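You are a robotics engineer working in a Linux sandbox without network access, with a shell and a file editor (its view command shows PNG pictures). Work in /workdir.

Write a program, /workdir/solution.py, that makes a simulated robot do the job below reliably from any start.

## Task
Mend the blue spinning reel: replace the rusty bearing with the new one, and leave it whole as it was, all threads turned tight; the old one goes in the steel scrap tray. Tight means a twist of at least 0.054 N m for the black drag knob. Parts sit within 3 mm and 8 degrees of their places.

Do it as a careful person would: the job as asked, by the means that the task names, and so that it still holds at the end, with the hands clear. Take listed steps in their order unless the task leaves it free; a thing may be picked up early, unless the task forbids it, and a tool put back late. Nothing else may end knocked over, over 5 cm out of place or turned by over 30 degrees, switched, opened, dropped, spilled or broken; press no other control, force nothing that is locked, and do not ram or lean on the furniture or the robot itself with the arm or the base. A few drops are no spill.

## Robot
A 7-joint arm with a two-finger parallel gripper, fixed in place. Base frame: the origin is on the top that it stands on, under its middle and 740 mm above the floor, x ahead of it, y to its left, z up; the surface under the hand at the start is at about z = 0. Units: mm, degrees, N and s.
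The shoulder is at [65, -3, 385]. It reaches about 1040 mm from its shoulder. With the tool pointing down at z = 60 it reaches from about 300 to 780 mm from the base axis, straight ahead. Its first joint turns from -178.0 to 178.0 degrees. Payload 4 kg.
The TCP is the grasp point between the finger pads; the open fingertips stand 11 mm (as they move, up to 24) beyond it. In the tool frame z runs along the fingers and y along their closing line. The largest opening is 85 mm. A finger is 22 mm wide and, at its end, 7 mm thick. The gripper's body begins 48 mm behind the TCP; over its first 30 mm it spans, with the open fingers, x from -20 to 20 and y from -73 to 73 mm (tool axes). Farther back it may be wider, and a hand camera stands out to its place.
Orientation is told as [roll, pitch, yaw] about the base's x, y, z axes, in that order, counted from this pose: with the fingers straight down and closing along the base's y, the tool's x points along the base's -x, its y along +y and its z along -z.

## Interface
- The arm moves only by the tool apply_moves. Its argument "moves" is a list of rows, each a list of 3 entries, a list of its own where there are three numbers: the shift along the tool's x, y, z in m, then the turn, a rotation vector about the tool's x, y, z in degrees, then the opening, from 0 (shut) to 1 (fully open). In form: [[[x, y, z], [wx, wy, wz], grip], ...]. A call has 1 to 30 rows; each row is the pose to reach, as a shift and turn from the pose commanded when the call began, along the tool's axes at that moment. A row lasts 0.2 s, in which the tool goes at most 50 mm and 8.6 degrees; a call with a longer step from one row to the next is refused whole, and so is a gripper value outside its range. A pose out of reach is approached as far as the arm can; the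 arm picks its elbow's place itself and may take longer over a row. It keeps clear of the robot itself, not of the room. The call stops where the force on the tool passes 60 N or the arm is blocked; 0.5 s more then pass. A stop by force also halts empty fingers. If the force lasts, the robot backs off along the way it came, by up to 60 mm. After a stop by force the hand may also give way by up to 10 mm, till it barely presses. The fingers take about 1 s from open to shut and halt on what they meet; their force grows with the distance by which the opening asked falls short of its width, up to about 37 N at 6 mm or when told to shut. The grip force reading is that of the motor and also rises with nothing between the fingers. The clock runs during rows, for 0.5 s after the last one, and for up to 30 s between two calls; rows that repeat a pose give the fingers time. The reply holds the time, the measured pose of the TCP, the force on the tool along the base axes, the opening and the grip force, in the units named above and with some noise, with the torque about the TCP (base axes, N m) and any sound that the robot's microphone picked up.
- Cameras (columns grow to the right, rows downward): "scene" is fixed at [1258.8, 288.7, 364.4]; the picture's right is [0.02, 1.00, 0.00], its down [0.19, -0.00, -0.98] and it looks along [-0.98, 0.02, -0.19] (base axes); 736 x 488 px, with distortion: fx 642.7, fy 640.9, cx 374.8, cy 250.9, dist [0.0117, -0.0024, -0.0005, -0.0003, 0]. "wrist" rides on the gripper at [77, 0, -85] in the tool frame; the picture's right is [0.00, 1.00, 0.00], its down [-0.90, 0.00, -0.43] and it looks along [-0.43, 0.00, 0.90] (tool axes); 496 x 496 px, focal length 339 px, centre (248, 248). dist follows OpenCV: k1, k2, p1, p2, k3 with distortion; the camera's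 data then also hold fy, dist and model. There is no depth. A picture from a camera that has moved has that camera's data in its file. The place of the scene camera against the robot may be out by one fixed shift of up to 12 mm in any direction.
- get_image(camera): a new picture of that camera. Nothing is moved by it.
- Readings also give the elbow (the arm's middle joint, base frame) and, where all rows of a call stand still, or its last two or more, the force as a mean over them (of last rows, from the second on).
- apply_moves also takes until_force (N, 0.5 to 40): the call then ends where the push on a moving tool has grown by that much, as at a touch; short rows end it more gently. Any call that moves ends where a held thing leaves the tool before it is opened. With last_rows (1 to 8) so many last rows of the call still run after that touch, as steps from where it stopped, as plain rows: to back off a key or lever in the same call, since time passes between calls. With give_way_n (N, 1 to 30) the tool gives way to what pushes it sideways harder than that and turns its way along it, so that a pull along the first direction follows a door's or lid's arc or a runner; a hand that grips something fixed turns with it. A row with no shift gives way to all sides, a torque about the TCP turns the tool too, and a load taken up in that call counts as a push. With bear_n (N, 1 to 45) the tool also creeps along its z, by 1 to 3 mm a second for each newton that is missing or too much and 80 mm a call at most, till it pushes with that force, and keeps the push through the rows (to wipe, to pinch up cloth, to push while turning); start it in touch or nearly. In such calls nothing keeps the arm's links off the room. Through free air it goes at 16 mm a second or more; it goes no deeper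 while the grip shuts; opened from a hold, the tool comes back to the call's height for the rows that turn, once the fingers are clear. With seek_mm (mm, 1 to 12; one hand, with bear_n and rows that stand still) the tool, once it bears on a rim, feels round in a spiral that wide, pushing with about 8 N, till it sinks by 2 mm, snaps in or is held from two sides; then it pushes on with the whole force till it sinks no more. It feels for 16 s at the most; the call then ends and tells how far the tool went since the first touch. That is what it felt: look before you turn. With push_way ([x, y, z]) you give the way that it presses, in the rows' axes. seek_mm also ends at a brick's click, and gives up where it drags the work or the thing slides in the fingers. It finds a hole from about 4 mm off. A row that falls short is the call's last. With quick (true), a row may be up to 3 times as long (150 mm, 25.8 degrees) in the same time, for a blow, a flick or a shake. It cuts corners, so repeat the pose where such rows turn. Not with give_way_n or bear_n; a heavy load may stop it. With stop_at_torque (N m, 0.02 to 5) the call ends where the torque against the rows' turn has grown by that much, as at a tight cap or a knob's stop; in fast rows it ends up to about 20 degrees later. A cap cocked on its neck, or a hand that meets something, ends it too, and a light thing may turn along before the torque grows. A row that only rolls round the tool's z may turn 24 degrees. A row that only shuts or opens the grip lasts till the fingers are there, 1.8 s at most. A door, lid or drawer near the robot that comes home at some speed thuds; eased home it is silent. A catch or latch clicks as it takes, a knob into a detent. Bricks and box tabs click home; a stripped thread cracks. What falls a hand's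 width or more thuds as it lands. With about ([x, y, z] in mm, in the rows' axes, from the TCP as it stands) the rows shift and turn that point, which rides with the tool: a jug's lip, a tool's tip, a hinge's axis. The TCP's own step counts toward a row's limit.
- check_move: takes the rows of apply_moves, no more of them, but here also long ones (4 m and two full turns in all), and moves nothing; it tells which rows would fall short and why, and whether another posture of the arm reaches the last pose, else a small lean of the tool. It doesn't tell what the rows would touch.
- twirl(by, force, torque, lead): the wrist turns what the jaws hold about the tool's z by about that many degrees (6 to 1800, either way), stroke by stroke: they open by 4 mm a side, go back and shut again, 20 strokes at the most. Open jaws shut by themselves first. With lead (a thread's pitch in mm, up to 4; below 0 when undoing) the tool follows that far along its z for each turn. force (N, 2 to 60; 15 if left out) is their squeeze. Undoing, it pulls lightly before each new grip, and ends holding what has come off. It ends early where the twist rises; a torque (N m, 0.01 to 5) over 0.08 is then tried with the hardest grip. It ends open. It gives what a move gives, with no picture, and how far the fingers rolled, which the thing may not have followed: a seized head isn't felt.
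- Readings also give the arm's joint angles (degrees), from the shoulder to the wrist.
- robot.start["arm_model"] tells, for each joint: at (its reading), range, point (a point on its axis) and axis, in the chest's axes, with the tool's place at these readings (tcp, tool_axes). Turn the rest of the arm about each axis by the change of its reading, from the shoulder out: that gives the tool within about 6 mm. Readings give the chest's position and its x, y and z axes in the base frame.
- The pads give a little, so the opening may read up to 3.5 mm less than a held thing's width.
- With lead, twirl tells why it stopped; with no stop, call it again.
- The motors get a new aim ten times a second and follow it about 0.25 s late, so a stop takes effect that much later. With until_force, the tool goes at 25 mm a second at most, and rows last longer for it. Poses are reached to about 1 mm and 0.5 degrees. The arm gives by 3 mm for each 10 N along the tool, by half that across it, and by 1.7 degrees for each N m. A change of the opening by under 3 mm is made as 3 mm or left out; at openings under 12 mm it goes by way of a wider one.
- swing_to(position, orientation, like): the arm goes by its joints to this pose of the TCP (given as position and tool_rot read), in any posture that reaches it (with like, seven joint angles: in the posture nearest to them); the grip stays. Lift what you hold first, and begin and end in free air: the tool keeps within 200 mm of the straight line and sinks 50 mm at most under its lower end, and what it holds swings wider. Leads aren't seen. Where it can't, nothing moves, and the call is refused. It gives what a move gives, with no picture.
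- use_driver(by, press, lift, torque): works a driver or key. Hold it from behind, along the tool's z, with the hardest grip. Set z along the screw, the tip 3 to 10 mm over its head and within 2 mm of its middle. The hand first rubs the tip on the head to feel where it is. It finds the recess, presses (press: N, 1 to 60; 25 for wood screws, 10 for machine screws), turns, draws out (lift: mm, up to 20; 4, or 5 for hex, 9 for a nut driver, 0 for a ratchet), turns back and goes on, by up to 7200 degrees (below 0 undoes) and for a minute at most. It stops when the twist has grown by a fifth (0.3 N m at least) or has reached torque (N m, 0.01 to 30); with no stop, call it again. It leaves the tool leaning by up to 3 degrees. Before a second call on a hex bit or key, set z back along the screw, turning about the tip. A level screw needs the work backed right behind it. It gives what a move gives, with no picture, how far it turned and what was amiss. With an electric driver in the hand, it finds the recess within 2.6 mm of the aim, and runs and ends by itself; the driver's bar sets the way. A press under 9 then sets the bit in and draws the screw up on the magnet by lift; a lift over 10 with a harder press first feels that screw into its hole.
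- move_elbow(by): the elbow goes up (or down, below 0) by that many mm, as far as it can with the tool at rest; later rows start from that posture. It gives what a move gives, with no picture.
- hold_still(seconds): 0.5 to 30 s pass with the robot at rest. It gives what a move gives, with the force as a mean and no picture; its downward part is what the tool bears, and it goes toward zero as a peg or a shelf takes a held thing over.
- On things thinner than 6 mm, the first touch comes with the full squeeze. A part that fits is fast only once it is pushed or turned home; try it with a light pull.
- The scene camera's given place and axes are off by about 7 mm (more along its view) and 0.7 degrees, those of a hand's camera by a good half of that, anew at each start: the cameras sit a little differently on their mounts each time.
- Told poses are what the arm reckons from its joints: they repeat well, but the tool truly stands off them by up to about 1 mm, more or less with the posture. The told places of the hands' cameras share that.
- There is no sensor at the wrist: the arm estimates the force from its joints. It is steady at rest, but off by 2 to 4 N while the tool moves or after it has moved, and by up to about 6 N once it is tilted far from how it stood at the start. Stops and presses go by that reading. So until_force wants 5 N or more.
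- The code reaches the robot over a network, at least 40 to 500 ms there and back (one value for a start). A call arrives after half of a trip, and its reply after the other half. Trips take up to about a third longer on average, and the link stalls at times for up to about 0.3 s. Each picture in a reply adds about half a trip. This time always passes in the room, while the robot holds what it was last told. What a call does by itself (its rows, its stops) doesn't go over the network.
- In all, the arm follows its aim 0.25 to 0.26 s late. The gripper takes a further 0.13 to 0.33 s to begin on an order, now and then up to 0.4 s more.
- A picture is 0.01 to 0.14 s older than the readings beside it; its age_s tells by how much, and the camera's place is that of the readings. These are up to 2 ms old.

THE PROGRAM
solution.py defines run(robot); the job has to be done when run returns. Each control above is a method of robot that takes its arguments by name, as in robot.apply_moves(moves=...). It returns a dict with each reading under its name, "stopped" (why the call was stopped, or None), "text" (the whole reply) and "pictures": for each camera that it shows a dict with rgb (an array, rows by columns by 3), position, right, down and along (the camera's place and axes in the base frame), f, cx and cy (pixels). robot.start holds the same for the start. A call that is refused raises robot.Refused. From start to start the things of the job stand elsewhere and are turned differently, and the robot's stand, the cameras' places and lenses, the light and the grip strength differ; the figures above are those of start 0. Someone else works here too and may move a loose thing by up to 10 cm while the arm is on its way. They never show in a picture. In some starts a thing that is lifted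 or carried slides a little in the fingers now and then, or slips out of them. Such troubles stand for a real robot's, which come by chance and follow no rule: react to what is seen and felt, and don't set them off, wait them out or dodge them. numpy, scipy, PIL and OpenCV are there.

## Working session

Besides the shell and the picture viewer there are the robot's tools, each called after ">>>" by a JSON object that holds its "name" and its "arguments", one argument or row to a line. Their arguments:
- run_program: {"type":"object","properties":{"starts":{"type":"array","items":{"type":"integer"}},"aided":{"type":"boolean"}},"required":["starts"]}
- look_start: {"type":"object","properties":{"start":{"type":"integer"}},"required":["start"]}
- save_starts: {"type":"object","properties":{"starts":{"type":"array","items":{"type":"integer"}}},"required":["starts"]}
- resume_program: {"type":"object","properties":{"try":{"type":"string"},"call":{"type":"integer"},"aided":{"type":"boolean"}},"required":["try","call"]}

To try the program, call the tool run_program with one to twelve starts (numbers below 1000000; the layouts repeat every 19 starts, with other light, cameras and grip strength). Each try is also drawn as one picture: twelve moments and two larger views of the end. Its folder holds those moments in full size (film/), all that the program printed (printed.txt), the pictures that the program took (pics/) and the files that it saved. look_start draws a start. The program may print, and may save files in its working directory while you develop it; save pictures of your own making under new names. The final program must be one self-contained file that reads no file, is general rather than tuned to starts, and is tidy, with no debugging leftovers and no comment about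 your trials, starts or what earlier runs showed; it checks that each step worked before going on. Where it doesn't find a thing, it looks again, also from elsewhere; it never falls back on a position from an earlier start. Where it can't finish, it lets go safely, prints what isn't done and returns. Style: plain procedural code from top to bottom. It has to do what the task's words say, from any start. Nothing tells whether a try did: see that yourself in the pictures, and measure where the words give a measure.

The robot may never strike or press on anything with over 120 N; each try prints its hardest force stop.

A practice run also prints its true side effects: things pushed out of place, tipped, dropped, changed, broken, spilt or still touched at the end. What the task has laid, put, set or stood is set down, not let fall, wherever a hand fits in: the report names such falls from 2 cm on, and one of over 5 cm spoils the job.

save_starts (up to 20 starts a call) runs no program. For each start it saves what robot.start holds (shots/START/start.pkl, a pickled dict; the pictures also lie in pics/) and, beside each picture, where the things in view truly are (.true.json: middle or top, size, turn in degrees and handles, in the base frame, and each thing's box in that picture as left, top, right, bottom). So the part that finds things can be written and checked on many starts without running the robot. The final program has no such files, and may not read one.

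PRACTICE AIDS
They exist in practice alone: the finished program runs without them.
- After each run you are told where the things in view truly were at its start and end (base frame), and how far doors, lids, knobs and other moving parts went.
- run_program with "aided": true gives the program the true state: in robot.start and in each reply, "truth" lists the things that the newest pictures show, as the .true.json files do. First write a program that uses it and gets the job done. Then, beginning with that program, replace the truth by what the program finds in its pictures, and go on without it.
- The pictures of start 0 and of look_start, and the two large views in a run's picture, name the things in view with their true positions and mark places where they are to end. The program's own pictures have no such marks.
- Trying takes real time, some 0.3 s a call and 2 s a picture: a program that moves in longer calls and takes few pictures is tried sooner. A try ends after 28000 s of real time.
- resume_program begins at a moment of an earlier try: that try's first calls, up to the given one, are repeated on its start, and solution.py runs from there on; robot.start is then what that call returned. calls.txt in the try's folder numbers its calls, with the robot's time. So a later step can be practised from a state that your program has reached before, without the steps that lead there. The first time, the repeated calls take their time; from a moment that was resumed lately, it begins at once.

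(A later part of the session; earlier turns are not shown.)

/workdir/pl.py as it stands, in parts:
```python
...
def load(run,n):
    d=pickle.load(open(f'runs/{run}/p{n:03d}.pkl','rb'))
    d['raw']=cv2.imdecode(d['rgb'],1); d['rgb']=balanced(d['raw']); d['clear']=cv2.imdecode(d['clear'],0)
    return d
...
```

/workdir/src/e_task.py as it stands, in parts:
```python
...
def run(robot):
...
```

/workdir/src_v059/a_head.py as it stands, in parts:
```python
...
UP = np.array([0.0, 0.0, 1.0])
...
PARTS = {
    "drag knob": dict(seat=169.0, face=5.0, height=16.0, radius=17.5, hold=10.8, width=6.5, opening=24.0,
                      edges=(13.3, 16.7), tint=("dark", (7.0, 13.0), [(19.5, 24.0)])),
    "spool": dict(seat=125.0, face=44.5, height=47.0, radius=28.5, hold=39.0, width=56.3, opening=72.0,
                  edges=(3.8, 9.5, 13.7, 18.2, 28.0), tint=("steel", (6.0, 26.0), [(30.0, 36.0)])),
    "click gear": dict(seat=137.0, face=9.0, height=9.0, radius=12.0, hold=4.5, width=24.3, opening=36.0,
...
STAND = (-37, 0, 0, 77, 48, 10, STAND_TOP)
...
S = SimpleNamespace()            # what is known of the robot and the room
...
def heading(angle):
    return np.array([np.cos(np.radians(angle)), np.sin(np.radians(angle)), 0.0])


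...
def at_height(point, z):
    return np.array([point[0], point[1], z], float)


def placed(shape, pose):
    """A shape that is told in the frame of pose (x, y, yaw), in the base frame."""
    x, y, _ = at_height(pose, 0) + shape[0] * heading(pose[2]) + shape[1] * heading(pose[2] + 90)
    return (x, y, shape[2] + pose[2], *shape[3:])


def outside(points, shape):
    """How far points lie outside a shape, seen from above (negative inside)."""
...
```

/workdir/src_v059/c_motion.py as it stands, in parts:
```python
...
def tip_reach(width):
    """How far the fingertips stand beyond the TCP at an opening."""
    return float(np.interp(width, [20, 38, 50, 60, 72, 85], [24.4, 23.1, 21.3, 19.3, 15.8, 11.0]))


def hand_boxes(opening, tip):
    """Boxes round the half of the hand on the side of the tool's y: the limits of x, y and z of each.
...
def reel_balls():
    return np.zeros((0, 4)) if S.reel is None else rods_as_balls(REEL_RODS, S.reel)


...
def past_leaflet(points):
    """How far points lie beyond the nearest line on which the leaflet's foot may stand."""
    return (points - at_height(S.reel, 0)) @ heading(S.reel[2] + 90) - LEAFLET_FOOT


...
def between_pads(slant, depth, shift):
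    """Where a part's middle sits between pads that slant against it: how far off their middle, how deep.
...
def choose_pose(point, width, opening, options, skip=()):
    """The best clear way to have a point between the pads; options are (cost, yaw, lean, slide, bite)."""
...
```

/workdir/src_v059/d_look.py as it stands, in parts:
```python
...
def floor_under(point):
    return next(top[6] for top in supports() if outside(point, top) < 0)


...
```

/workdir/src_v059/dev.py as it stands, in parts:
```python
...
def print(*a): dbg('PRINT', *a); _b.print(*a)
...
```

```bash
cd /workdir && cat > t51.py <<'EOF'
exec(open('pl.py').read())
pos=re.compile(r"\(\d+\) \[(.*?)\]")
for f in sorted(glob.glob('runs/*/log.txt')):
    L=open(f).read().split('\n'); run=f.split('/')[1]
    for i,l in enumerate(L):
        m=re.match(r"PRINT the (.*) slipped out",l)
        if not m: continue
        name=m[1]
        at=[np.array(eval('['+pos.search(x)[1]+']')) for x in L[:i] if pos.search(x)][-2:]
        nxt=[int(x.split()[1]) for x in L[i:] if x.startswith('PIC')]
        found=None;reel=None
        for n in nxt[:60]:
            try: d=pickle.load(open(f'runs/{run}/p{n:03d}.pkl','rb'))
            except Exception: break
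            reel=d['reel']
            if name in d['places']: found=d['places'][name]; break
        if reel is None: continue
        loc=lambda p: np.round([(p-at_height(reel,0))@heading(reel[2]),(p-at_height(reel,0))@heading(reel[2]+90),p[2]]).astype(int)
        print(run.ljust(15),name.ljust(14),'call from',loc(at[0]),'slip at',loc(at[1]),'landed',None if found is None else loc(found))
EOF
python3 t51.py; echo; sed -n 240,262p runs/060_start535/calls.txt | tr '\n' ';'; ls runs/060_start535/pics | tail -50 | tr '\n' ' '
```

```text
013_start0      click gear     call from [ 92 -90  94] slip at [ 92 -90  86] landed [ 94 -90  12]
013_start12     new bearing    call from [155  77 231] slip at [157  76 232] landed [232  95  -2]
015_start4      drag knob      call from [ -48 -113  232] slip at [ -48 -113  129] landed [ -46 -113   14]
015_start8      drag knob      call from [ -41 -105  233] slip at [-44 -28 233] landed [-44  28  34]
016_start14     click gear     call from [ -1   0 162] slip at [  0  -1 184] landed [-82 -86  14]
016_start15     new bearing    call from [  10 -137  231] slip at [   9 -138  161] landed [  10 -137   14]
019_start13     click gear     call from [-127  -86  163] slip at [-127  -86   98] landed [-126  -87   14]
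019_start20     drag knob      call from [ -8 -90 232] slip at [-55 -98 232] landed [-53 -96  14]
019_start36     click gear     call from [-88 -85  65] slip at [-89 -84 176] landed [-136  -84   14]
021_start43     click gear     call from [-115  -85   65] slip at [-115  -85  212] landed [-102  -92   14]
021_start44     new bearing    call from [160 -41  40] slip at [160 -41  65] landed [159 -42  14]
021_start47     drag knob      call from [ -8 -90 232] slip at [ -58 -105  233] landed [-57 -81  14]
021_start60     spool          call from [122  29  70] slip at [122  29  96] landed [123  32  14]
021_start72     drag knob      call from [ -7 -91 232] slip at [-47 -93 233] landed [-34 -92  14]
022_start49     drag knob      call from [  0   1 202] slip at [  1  -2 209] landed None
022_start59     click gear     call from [-167   47  232] slip at [-84 -24 232] landed [-164   12   14]
023_start66     spool          call from [ 93 -82  96] slip at [ 94 -83 178] landed None
033_start57     drag knob      call from [ -58 -121   55] slip at [ -58 -121   53] landed None
044_start125    drag knob      call from [ -47 -104  232] slip at [ -47 -104   98] landed [ -48 -105   14]
044_start133    click gear     call from [  0   0 204] slip at [  0   0 231] landed [ 80 -13  14]
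044_start133    drag knob      call from [ -48 -104   71] slip at [ -49 -104  191] landed [ -48 -102   14]
044_start184    click gear     call from [-130  -80   65] slip at [-129  -79  147] landed [-142  -72   14]
044_start189    new bearing    call from [ 129 -166   50] slip at [ 128 -167  157] landed None
045_start189    new bearing    call from [252  19 231] slip at [253  19 121] landed [271  11   0]

240 433.8 s apply_moves;241 434.0 s get_image;242 436.0 s apply_moves;243 436.2 s get_image;244 438.0 s apply_moves;245 438.9 s apply_moves;246 439.2 s get_image;247 444.6 s apply_moves;248 444.9 s get_image;249 446.1 s apply_moves;250 446.3 s get_image;251 448.9 s apply_moves;252 449.8 s apply_moves;253 450.0 s get_image;254 456.4 s apply_moves;255 458.1 s apply_moves;256 458.3 s get_image;257 459.6 s apply_moves;258 459.8 s get_image;259 461.6 s apply_moves;260 461.8 s get_image;261 467.4 s apply_moves;262 467.6 s get_image;251_wrist.json 251_wrist.png 260_wrist.json 260_wrist.png 270_wrist.json 270_wrist.png 272_wrist.json 272_wrist.png 275_wrist.json 275_wrist.png 277_wrist.json 277_wrist.png 279_wrist.json 279_wrist.png 281_wrist.json 281_wrist.png 283_wrist.json 283_wrist.png 286_wrist.json 286_wrist.png 289_wrist.json 289_wrist.png 291_wrist.json 291_wrist.png 294_wrist.json 294_wrist.png 297_wrist.json 297_wrist.png 299_wrist.json 299_wrist.png 301_wrist.json 301_wrist.png 303_wrist.json 303_wrist.png 306_wrist.json 306_wrist.png 308_wrist.json 308_wrist.png 310_wrist.json 310_wrist.png 312_wrist.json 312_wrist.png 314_wrist.json 314_wrist.png 316_wrist.json 316_wrist.png 318_wrist.json 318_wrist.png 320_wrist.json 320_wrist.png 
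```

```bash
cd /workdir && cat > t52.py <<'EOF'
import os; os.environ['OMP_NUM_THREADS']='1'; os.environ['OPENBLAS_NUM_THREADS']='1'
exec(open('pl.py').read())
import sys, multiprocessing as mp
st=pickle.load(open('shots/3/start.pkl','rb')); j=np.array(st['arm_model']['point'])+st['chest position']
S.shoulder=at_height(j[0],j[1][2]); S.links=np.linalg.norm(np.diff([*j[1::2],st['position']],axis=0),axis=1)
S.blocked=[]; S.held=None; S.failed_grips=[]; S.parked_at={}; S.places={}; S.tray=None
name='click gear'; part=PARTS[name]
def ok(point,width,opening,opts):
    tip=tip_reach(width); boxes,balls=hand_boxes(opening,tip),reel_balls()
    O=np.array(opts); A=Rotation.from_euler('ZY',O[:,:2],degrees=True).as_matrix()@np.diag([-1.,1,-1])
    P=point-np.einsum('nij,nj->ni',A,np.c_[O[:,2],0*O[:,2],tip-O[:,3]])
    keep=past_leaflet(P-175*A[:,:,2])<45; O,A,P=O[keep],A[keep],P[keep]
    L=np.einsum('nbi,nij->nbj',balls[None,:,:3]-P[:,None],A); L[...,1]=abs(L[...,1]); c=np.full(len(O),50.)
    for b in boxes: c=np.minimum(c,(np.linalg.norm(np.maximum(np.maximum(b[:,0]-L,L-b[:,1]),0),axis=-1)-balls[:,3]).min(axis=1))
    for i in np.argsort(-c):
        if c[i]<=0: return False
        if choose_pose(point,width,opening,[(0,*O[i])]): return True
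    return False
def level(a):
    reel,u,v=a; S.reel=np.array(reel,float); S.board=np.array([*placed((-10,-15,0),S.reel)[:2],reel[2]]); S.yaw=reel[2]+90
    p=at_height(placed((u,v,0),S.reel),0); d=outside(p,placed(STAND,S.reel))
    if 0<d<12: return ' '
    z=floor_under(p); point=p+(z+4.5)*UP
    if np.hypot(u+95,v)<26: return ' '
    G=[(y,l,*between_pads(l,dp,sh)) for y in range(0,360,5) for l in np.arange(-60,61,7.5) for dp,sh in ((3.0,0),(1.5,0),(3.0,6))]
    G=[g for g in G if abs(g[2])<11.01 and g[3]>-1.5]
    if ok(point,part['width'],36,G): return '.'
    D=[(y,l,-np.sign(l)*11+np.sign(l)*6*np.cos(np.radians(l)),-6*np.sin(np.radians(abs(l)))) for y in range(0,360,5) for l in np.arange(-60,61,7.5) if l]
    if ok(p+(z+9)*UP,0,0,D): return 'd'
    return '#'
if __name__=='__main__':
    us=range(-120,61,15); vs=range(90,-81,-10)
    with mp.Pool() as pool:
        for reel in ((619,103,45),(490,365,180)):
            r=pool.map(level,[(reel,u,v) for v in vs for u in us])
            print(reel,{k:r.count(k) for k in '.d#'}, list(us))
            for i,v in enumerate(vs): print('%4d '%v,'  '.join(r[i*len(us):(i+1)*len(us)]),flush=True)
EOF
time timeout 560 python3 t52.py
```

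```text
(619, 103, 45) {'.': 78, 'd': 25, '#': 67} [-120, -105, -90, -75, -60, -45, -30, -15, 0, 15, 30, 45, 60]
  90  .  .  d  d  #  #  #  #  #  #  #  #  .
  80  .  .  d  #  #  #  #  #  #  #  #  d  d
  70  .  d  d        #           #  #  d  .
  60                                      .
  50  .  .  .  d  d  #  #  #  #  .  .  .   
  40  .  .  d  #  #  #  #  #  #  .  .  .   
  30  .  .  d  #  #  #  #  #  #  .  .  .   
  20  .        #  #  #  #  #  #  #  .  .   
  10  .           #  #  #  #  #  #  #  .   
   0              #  #  #  #  #  #  #  .   
 -10  .           d  d  #  #  #  #  #  .   
 -20  .        d  d  d  d  #  #  #  #  d   
 -30  .  .  .  .  .  .  .  .  #  #  d  d   
 -40  .  .  .  .  .  .  .  .  .  .  d  d   
 -50  .  .  .  .  .  .  .  .  .  .  .  .   
 -60                                      d
 -70  .                                d  .
 -80  .  .  .  .  .  .  .  .  .  .  .  .  .
(490, 365, 180) {'.': 90, 'd': 21, '#': 70} [-120, -105, -90, -75, -60, -45, -30, -15, 0, 15, 30, 45, 60]
  90  .  .  #  #  #  #  #  #  d  d  .  .  .
  80  .  .  #  #  #  #  #  #  d  d  d  d  .
  70  .        #  #  #  #  #  #  #  d  d  .
  60                                      .
  50  .  .  .  #  #  #  #  #  d  .  .  .   
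  40  .  .  d  d  #  #  #  #  d  d  .  .   
  30  .  .  d  d  #  #  #  #  #  d  .  .   
  20  .        #  #  #  #  #  #  #  .  .   
  10  .           #  #  #  #  #  #  .  .   
   0              #  #  #  #  #  #  .  .   
 -10  .           #  #  #  #  #  #  .  .   
 -20  .        #  #  #  #  #  #  #  .  .   
 -30  .  .  .  #  #  #  d  #  #  .  .  .   
 -40  .  .  .  .  .  d  d  .  .  .  .  .   
 -50  .  .  .  .  .  .  .  .  .  .  .  .   
 -60                                      .
 -70  .  .  .  .  .  .  .  d  d        .  .
 -80  .  .  .  .  .  .  .  .  .  .  .  .  .
real	1m42.428s
user	2m54.121s
sys	0m8.697s
```

```bash
cd /workdir && cmp solution.py final_v059.py && echo same && wc -l solution.py && python3 -c "import ast;ast.parse(open('solution.py').read());print('ok')" && grep -n -i -E "open\(|imwrite|pickle|truth|debug|start [0-9]|trial" solution.py | head -20
```

```text
same
1653 solution.py
ok
```

```bash
cd /workdir && grep -n "#" solution.py | head -80; ls | head -80
```

```text
18:TRAVEL_Z = 232.0                 # the fingertips pass over the reel when the TCP is this high
20:MAT_COLOUR = (0.59, 1.0, 0.78)   # red, green and blue of the board's mat in white light
21:TIGHT_TWIST = 0.3                # N m; well over the 0.054 asked, which the arm cannot feel
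24:# seat: height of the part's underside on the reel. face: height of its round pattern over its
25:# underside. hold: height at which it is gripped. width: what the jaws read when they hold it.
26:# edges: radii of the face's circles. tint: a colour, its band, and the bands that lack it.
42:KNOB_RIM = (4.5, 35.0, 47.0)     # hold, width and opening for a grip on the knob's rim
43:SPOOL_ENDS = (23.5, 46.5, 66.0)  # and on the ends of the spool
45:# The reel is told from its shaft, with x toward the bail and y toward the crank.
46:# Rods have a radius and corners: the post, leg, body, rotor, rotor arms, bail, crank and handle.
52:# Shapes are rounded boxes: x, y, yaw, half length, half width, rounding, top.
54:# The leaflet leans away from the board's edge on the side of the crank.
59:S = SimpleNamespace()            # what is known of the robot and the room
70:# ---------------------------------------------------------------- geometry
128:# ---------------------------------------------------------------- pictures
182:    if name == "brass":                                      # it glares white when it mirrors the light
243:    if name == "drag knob" and pixel < 0.7:                  # the ticks of its scale run across the circles
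246:    elif name == "drag knob":                                # from afar they make a band of edges that run any way
383:# ---------------------------------------------------------------- the hand and what is in its way
467:    margins = np.tile(np.where(corners[:, 2] < -45, 7.0, 0.7), len(poses))     # only fingers come close to a top
511:    back = max(0, past_leaflet(point) + 0.4 * width)         # the leaflet stands behind whatever lies on the table
533:# ---------------------------------------------------------------- moving
559:        if np.linalg.norm(turn - before) > 180:              # keep counting on past half a turn
640:    if S.held:                                               # parts come to and from the shaft over the reel's open side
666:    way = at_height(high - S.aim, 0)                         # level at first: the elbow may be near the robot's own body
677:# ---------------------------------------------------------------- looking for things
821:    if thorough and name == "new bearing":                   # its rim is plain steel, like much else
823:    score = np.maximum(score, np.minimum(0.3 + 1.5 * patch, 0.6) + 0.02 * patch)   # a patch may be the part aslant
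847:    if name == "drag knob":                                  # the grey stand may be as dark as the knob
849:    if name == "spool" and min(circles) > 0.38:              # and as grey as the spool
952:        return lie                                           # with less, a part that leans could look flat
1061:# ---------------------------------------------------------------- handling parts
1118:            if name in ("click gear", "spool"):              # as it was set down, so that it goes back as it was
1131:    if name == "drag knob":                                  # by its fin, or else by its rim
1134:    if name == "spool" and lie.tilt == 90:                   # or else by its ends; it is set down on its side then
1189:    if free:                                                 # the fingertips are now just over the part
1234:            continue                                         # it could not be picked up squarely from there
1236:        for lean in [] if held.square else leans:            # what slant is left, the part loses as it is let go
1480:    may_tip = outside(S.tray, board) < 2                     # it still lies flat, perhaps over the board's edge
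1499:# ---------------------------------------------------------------- the steps of the job
1650:            if step is not scrap or S.stack or S.held:       # with the shaft bare, the reel can still be built up
S1.png
S2.png
W.png
body.py
build.sh
e1.py
e2.py
ed.py
final_v036.py
final_v050.py
final_v059.py
fix.py
lib0.py
lint.py
m.png
m1.png
m2.png
mkres.py
mont.py
moved.py
mp.py
pics
pl.py
probe1004.py
probe_knob.py
probe_knob2.py
probe_knob3.py
res.py
runs
shots
solution.py
src
src_v015
src_v016
src_v019
src_v021
src_v022
src_v036
src_v047
src_v050
src_v059
start0
t1.py
t10.py
t11.py
t12.py
t13.py
t14.py
t15.py
t16.py
t17.py
t18.py
t19.py
t2.py
t20.py
t21.py
t22.py
t23.py
t24.py
t25.py
t26.py
t27.py
t28.py
t29.py
t3.py
t30.py
t31.py
t32.py
t33.py
t34.py
t35.py
t4.py
t45.py
t46.py
t47.py
t48.py
t49.py
t5.py
t50.py
t51.py
```

```bash
cd /workdir && sed -n 1,68p solution.py && echo ... && sed -n 1499,1653p solution.py
```

```text
"""Replace the rusty bearing of the blue spinning reel.

The drag knob, the spool and the click gear come off the shaft and are parked on the board,
the rusty bearing goes into the scrap tray, and the reel is built up again on the new bearing.
Lengths are in mm and angles in degrees, in the base frame unless a comment says otherwise.
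"""
import itertools
import math
from types import SimpleNamespace

import cv2
import numpy as np
from scipy.optimize import least_squares
from scipy.spatial.transform import Rotation

UP = np.array([0.0, 0.0, 1.0])
BOARD_TOP, STAND_TOP, TRAY_FLOOR, SHAFT_TOP = 14.0, 32.0, 18.0, 174.0
TRAVEL_Z = 232.0                 # the fingertips pass over the reel when the TCP is this high
THREAD_PITCH, THREAD_LENGTH = 1.0, 4.925
MAT_COLOUR = (0.59, 1.0, 0.78)   # red, green and blue of the board's mat in white light
TIGHT_TWIST = 0.3                # N m; well over the 0.054 asked, which the arm cannot feel
FINGER_WIDTH = 22.0

# seat: height of the part's underside on the reel. face: height of its round pattern over its
# underside. hold: height at which it is gripped. width: what the jaws read when they hold it.
# edges: radii of the face's circles. tint: a colour, its band, and the bands that lack it.
BEARING = dict(seat=128.0, face=9.0, height=9.0, radius=10.0, hold=4.5, width=19.7, opening=32.0,
               edges=(3.2, 5.0, 8.0, 10.0))
PARTS = {
    "drag knob": dict(seat=169.0, face=5.0, height=16.0, radius=17.5, hold=10.8, width=6.5, opening=24.0,
                      edges=(13.3, 16.7), tint=("dark", (7.0, 13.0), [(19.5, 24.0)])),
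    "spool": dict(seat=125.0, face=44.5, height=47.0, radius=28.5, hold=39.0, width=56.3, opening=72.0,
                  edges=(3.8, 9.5, 13.7, 18.2, 28.0), tint=("steel", (6.0, 26.0), [(30.0, 36.0)])),
    "click gear": dict(seat=137.0, face=9.0, height=9.0, radius=12.0, hold=4.5, width=24.3, opening=36.0,
                       edges=(3.3, 11.4), tint=("brass", (4.0, 11.0), [(0.0, 2.8), (12.5, 15.0)])),
    "rusty bearing": dict(BEARING, tint=("rust", (3.5, 10.0), [(11.0, 14.0)])),
    "new bearing": dict(BEARING, tint=("blue", (5.2, 7.8), [(3.2, 4.8), (8.3, 10.0)])),
    "knob's underside": dict(edges=(2.8, 17.0), tint=("dark", (5.0, 15.0), [(19.5, 24.0)])),
    "spool's skirt": dict(edges=(25.1, 26.7), tint=("steel", (6.0, 24.0), [(28.5, 34.0)])),
    "collar": dict(seat=128.0, face=0.0, radius=7.5, edges=(7.5,), tint=("brass", (3.5, 7.0), [(8.0, 11.0)])),
}
KNOB_RIM = (4.5, 35.0, 47.0)     # hold, width and opening for a grip on the knob's rim
SPOOL_ENDS = (23.5, 46.5, 66.0)  # and on the ends of the spool

# The reel is told from its shaft, with x toward the bail and y toward the crank.
# Rods have a radius and corners: the post, leg, body, rotor, rotor arms, bail, crank and handle.
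REEL_RODS = [(14, [(-95, 0, 32), (-95, 0, 126)]), (11, [(-85, 0, 86), (-20, 0, 78)]),
             (24, [(-2, 0, 58), (-2, 0, 80)]), (31, [(0, 0, 116), (0, 0, 162)]),
             (10, [(0, -37, 134), (0, -34, 104), (0, 34, 104), (0, 38, 134), (21, 51, 138)]),
             (4, [(0, -46, 134), (26, -41, 138), (45, -25, 142), (55, 2, 144), (50, 28, 143), (36, 46, 140)]),
             (7, [(-2, 20, 72), (-2, 38, 72), (-59, 60, 72)]), (11, [(-59, 74, 72), (-59, 88, 72)])]
# Shapes are rounded boxes: x, y, yaw, half length, half width, rounding, top.
STAND = (-37, 0, 0, 77, 48, 10, STAND_TOP)
# The leaflet leans away from the board's edge on the side of the crank.
LEAFLET_FOOT = 130.0
LEAFLET_SHAPES = [(0, LEAFLET_FOOT + 200 + 25 * i, 0, 340, 200, 0, min(55 * (i + 1), 270)) for i in range(5)]
BOARD_HALF, TRAY_HALF, TRAY_TOP = (220, 125), (45, 40), 34.0

S = SimpleNamespace()            # what is known of the robot and the room


class Setback(Exception):
    """A step went wrong in a way that another attempt may put right."""


class GiveUp(Exception):
    """The job cannot be finished."""

...
# ---------------------------------------------------------------- the steps of the job

def survey():
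    find_board()
    calibrate_camera()
    find_tray()
    if find_part("new bearing") is None:
        raise GiveUp("the new bearing was not found")


def look_on_shaft(name):
    """See whether a part is on the shaft and how far over its seat, and keep both; tells whether it is."""
    S.stack = [other for other in S.stack if other != name]
    rise = height_on_shaft(name, top_part())
    S.stack += [name] * (rise is not None)
    S.rise = max(0.0, rise or 0.0)
    return rise is not None


def remove(name):
    """Take a part off the reel and park it."""
    if name in S.stack:
        take_off(name)
    if S.held:
        put_down()
    elif find_part(name) is None:
        raise GiveUp(f"the {name} is lost")


def scrap(name):
    """Bring the rusty bearing into the tray, and see that it lies there."""
    find_tray()
    if name in S.stack:
        take_off(name)
    if not S.held:
        fetch(name)
    put_in_tray()
    check_scrap(name)


def check_scrap(name):
    if find_part(name) is None:
        raise GiveUp(f"the {name} is lost")
    find_tray()
    if outside(S.places[name], placed(box(TRAY_HALF), S.tray)) > -5:
        raise Setback(f"the {name} lies outside the scrap tray")


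def fit(name):
    """Put a part on the shaft, and see that it is on its seat."""
    if S.held:
        put_down()
    if name not in S.stack:
        put_on(name)
    if not look_on_shaft(name):
        raise Setback(f"the {name} is not on the shaft")
    if S.rise > 2.5:
        take_off(name)
        raise Setback(f"the {name} was not on its seat")
    S.rise = 0.0


def screw_on(name):
    """Put the knob on, turn it tight, and see that it is down on the spool."""
    if S.held:
        put_down()
    if name not in S.stack:
        start_knob()
    tighten_knob()
    if not look_on_shaft(name):
        raise Setback("the drag knob is not on the shaft")
    if S.rise > 2.5:
        unscrew_knob()
        raise Setback("the drag knob was tight but not down on the spool")


def attempt(step, *parts):
    """Do a step; after a setback, draw back and begin it anew."""
    for _ in range(7):
        try:
            if S.lost and not look_on_shaft(S.lost) and S.lost not in parts:
                find_part(S.lost)
            S.lost = None
            if S.tray_is_stale and not S.held:
                S.tray_is_stale, S.blocked = False, []
                find_tray()
            step(*parts)
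            return
        except (Setback, S.robot.Refused) as setback:
            print(f"{setback}; trying again")
            draw_back()
    raise GiveUp("too many attempts failed")


def draw_back():
    """Go up and away; the knob is let go of if it is on its thread."""
    try:
        if S.held and S.held.name in S.stack:
            let_go()
        elif not S.held and S.grip == 0:
            set_grip(max(30, S.reply["width"]))
        withdraw()
    except (Setback, S.robot.Refused) as setback:
        print(setback)


def leave():
    """Set down what is still in the hand, and take the hand clear of everything."""
    for _ in range(3):
        try:
            draw_back()
            if S.held:
                put_down()
            move(within_reach(at_height(S.aim, max(S.aim[2], 330))), lean=0.0)
            return
        except (Setback, GiveUp, S.robot.Refused) as reason:
            print(reason)
    if S.held:
        feel(S.aim[2], 6.0)
        let_go()
        draw_back()


def run(robot):
    joints = np.array(robot.start["arm_model"]["point"]) + robot.start["chest position"]
    S.__dict__.clear()
    S.__dict__.update(
        robot=robot, grip=1.0, held=None, camera_error=np.zeros(6),
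        shoulder=at_height(joints[0], joints[1][2]),
        links=np.linalg.norm(np.diff([*joints[1::2], robot.start["position"]], axis=0), axis=1),
        board=None, reel=None, tray=None, tray_is_stale=False, blocked=[], places={}, last_seen={},
        parked_at={}, failed_grips=[], entry=None, first_turns={}, lost=None, rise=0.0,
        stack=["rusty bearing", "click gear", "spool", "drag knob"])
    take_in(robot.start, as_aim=True)

    steps = [("find the reel, the tray and the new bearing", survey),
             ("take off the drag knob", remove, "drag knob"),
             ("take off the spool", remove, "spool"),
             ("take off the click gear", remove, "click gear"),
             ("put the rusty bearing in the scrap tray", scrap, "rusty bearing"),
             ("fit the new bearing", fit, "new bearing"),
             ("fit the click gear", fit, "click gear"),
             ("fit the spool", fit, "spool"),
             ("screw the drag knob tight", screw_on, "drag knob")]
    undone = [words for words, *_ in steps]
    for words, step, *parts in steps:
        try:
            attempt(step, *parts)
            undone.remove(words)
        except GiveUp as reason:
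            print(f"Could not {words}: {reason}.")
            if step is not scrap or S.stack or S.held:       # with the shaft bare, the reel can still be built up
                break
    leave()
    print(f"Not done: {'; '.join(undone)}." if undone else "The reel is mended.")
```

```bash
cd /workdir && ls runs | tail -8; for d in $(ls -d runs/*059* runs/*060* 2>/dev/null); do echo "== $d"; ls $d | head -30; done
```

```text
060_start539
060_start540
060_start541
060_start542
060_start602
060_start654321
060_start7013
060_start88001
== runs/059_start524
calls.txt
film
film.png
pics
printed.txt
solution.py
== runs/059_start525
calls.txt
film
film.png
pics
printed.txt
solution.py
== runs/059_start526
calls.txt
film
film.png
pics
printed.txt
solution.py
== runs/059_start527
calls.txt
film
film.png
pics
printed.txt
solution.py
== runs/059_start528
calls.txt
film
film.png
pics
printed.txt
solution.py
== runs/059_start529
calls.txt
film
film.png
pics
printed.txt
solution.py
== runs/059_start530
calls.txt
film
film.png
pics
printed.txt
solution.py
== runs/059_start531
calls.txt
film
film.png
pics
printed.txt
solution.py
== runs/059_start532
calls.txt
film
film.png
pics
printed.txt
solution.py
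== runs/059_start533
calls.txt
film
film.png
pics
printed.txt
solution.py
== runs/059_start534
calls.txt
film
film.png
pics
printed.txt
solution.py
== runs/059_start538
calls.txt
film
film.png
pics
printed.txt
solution.py
== runs/060_start12345
calls.txt
film
film.png
pics
printed.txt
solution.py
== runs/060_start535
calls.txt
film
film.png
pics
printed.txt
solution.py
== runs/060_start536
calls.txt
film
film.png
pics
printed.txt
solution.py
== runs/060_start537
calls.txt
film
film.png
pics
printed.txt
solution.py
== runs/060_start539
calls.txt
film
film.png
pics
printed.txt
solution.py
== runs/060_start540
calls.txt
film
film.png
pics
printed.txt
solution.py
== runs/060_start541
calls.txt
film
film.png
pics
printed.txt
solution.py
== runs/060_start542
calls.txt
film
film.png
pics
printed.txt
solution.py
== runs/060_start602
calls.txt
film
film.png
pics
printed.txt
solution.py
== runs/060_start654321
calls.txt
film
film.png
pics
printed.txt
solution.py
== runs/060_start7013
calls.txt
film
film.png
pics
printed.txt
solution.py
== runs/060_start88001
calls.txt
film
film.png
pics
printed.txt
solution.py
```

```bash
cd /workdir && for d in runs/059_* runs/060_*; do printf "%s same=%s :: " $(basename $d) $(cmp -s $d/solution.py solution.py && echo y || echo n); tr '\n' '|' < $d/printed.txt | cut -c1-520; echo; done
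```

```text
059_start524 same=y :: the spool slipped out of the fingers; trying again|The drag knob is tight: it stays 3.0 degrees behind the hand's turn, and the twist reads 0.46 N m.|The reel is mended.|

059_start525 same=y :: The drag knob is tight: it stays 3.5 degrees behind the hand's turn, and the twist reads 1.11 N m.|The reel is mended.|

059_start526 same=y :: The drag knob is tight: it stays 2.4 degrees behind the hand's turn, and the twist reads 0.65 N m.|The reel is mended.|

059_start527 same=y :: The drag knob is tight: it stays 3.4 degrees behind the hand's turn, and the twist reads 0.67 N m.|The reel is mended.|

059_start528 same=y :: The drag knob is tight: it stays 2.9 degrees behind the hand's turn, and the twist reads 0.76 N m.|The reel is mended.|

059_start529 same=y :: The drag knob is tight: it stays 2.3 degrees behind the hand's turn, and the twist reads 0.94 N m.|The reel is mended.|

059_start530 same=y :: the click gear slipped out of the fingers; trying again|The drag knob is tight: it stays 3.1 degrees behind the hand's turn, and the twist reads 0.76 N m.|The reel is mended.|

059_start531 same=y :: The drag knob is tight: it stays 3.4 degrees behind the hand's turn, and the twist reads 0.70 N m.|The reel is mended.|

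059_start532 same=y :: The drag knob is tight: it stays 4.2 degrees behind the hand's turn, and the twist reads 0.72 N m.|The reel is mended.|

059_start533 same=y :: The drag knob is tight: it stays 3.5 degrees behind the hand's turn, and the twist reads 0.87 N m.|The reel is mended.|

059_start534 same=y :: The drag knob is tight: it stays 4.0 degrees behind the hand's turn, and the twist reads 0.89 N m.|The reel is mended.|

059_start538 same=y :: The drag knob is tight: it stays 3.0 degrees behind the hand's turn, and the twist reads 0.68 N m.|The reel is mended.|

060_start12345 same=y :: The drag knob is tight: it stays 3.8 degrees behind the hand's turn, and the twist reads 0.55 N m.|The reel is mended.|

060_start535 same=y :: the click gear slipped out of the fingers; trying again|there is no room to grip the click gear; trying again|there is no room to grip the click gear; trying again|there is no room to grip the click gear; trying again|there is no room to grip the click gear; trying again|there is no room to grip the click gear; trying again|there is no room to grip the click gear; trying again|there is no room to grip the click gear; trying again|Could not fit the click gear: too many attempts failed.|Not done: fit the click gear; 

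060_start536 same=y :: the new bearing slipped out of the fingers; trying again|the click gear slipped out of the fingers; trying again|the click gear slipped out of the fingers; trying again|The drag knob is tight: it stays 3.5 degrees behind the hand's turn, and the twist reads 1.13 N m.|The reel is mended.|

060_start537 same=y :: the drag knob slipped out of the fingers; trying again|The drag knob is tight: it stays 3.0 degrees behind the hand's turn, and the twist reads 0.63 N m.|The reel is mended.|

060_start539 same=y :: The drag knob is tight: it stays 2.6 degrees behind the hand's turn, and the twist reads 1.10 N m.|The reel is mended.|

060_start540 same=y :: The drag knob is tight: it stays 3.0 degrees behind the hand's turn, and the twist reads 0.57 N m.|The reel is mended.|

060_start541 same=y :: the new bearing is no longer where it was; trying again|The drag knob is tight: it stays 2.8 degrees behind the hand's turn, and the twist reads 0.80 N m.|The reel is mended.|

060_start542 same=y :: The drag knob is tight: it stays 2.4 degrees behind the hand's turn, and the twist reads 1.04 N m.|The reel is mended.|

060_start602 same=y :: The drag knob is tight: it stays 3.3 degrees behind the hand's turn, and the twist reads 0.45 N m.|The reel is mended.|

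060_start654321 same=y :: the spool is no longer where it was; trying again|the spool does not come to rest on its seat; trying again|The drag knob is tight: it stays 2.6 degrees behind the hand's turn, and the twist reads 0.53 N m.|The reel is mended.|

060_start7013 same=y :: The drag knob is tight: it stays 3.2 degrees behind the hand's turn, and the twist reads 0.81 N m.|The reel is mended.|

060_start88001 same=y :: the spool is no longer where it was; trying again|The drag knob is tight: it stays 2.8 degrees behind the hand's turn, and the twist reads 0.74 N m.|The reel is mended.|
```

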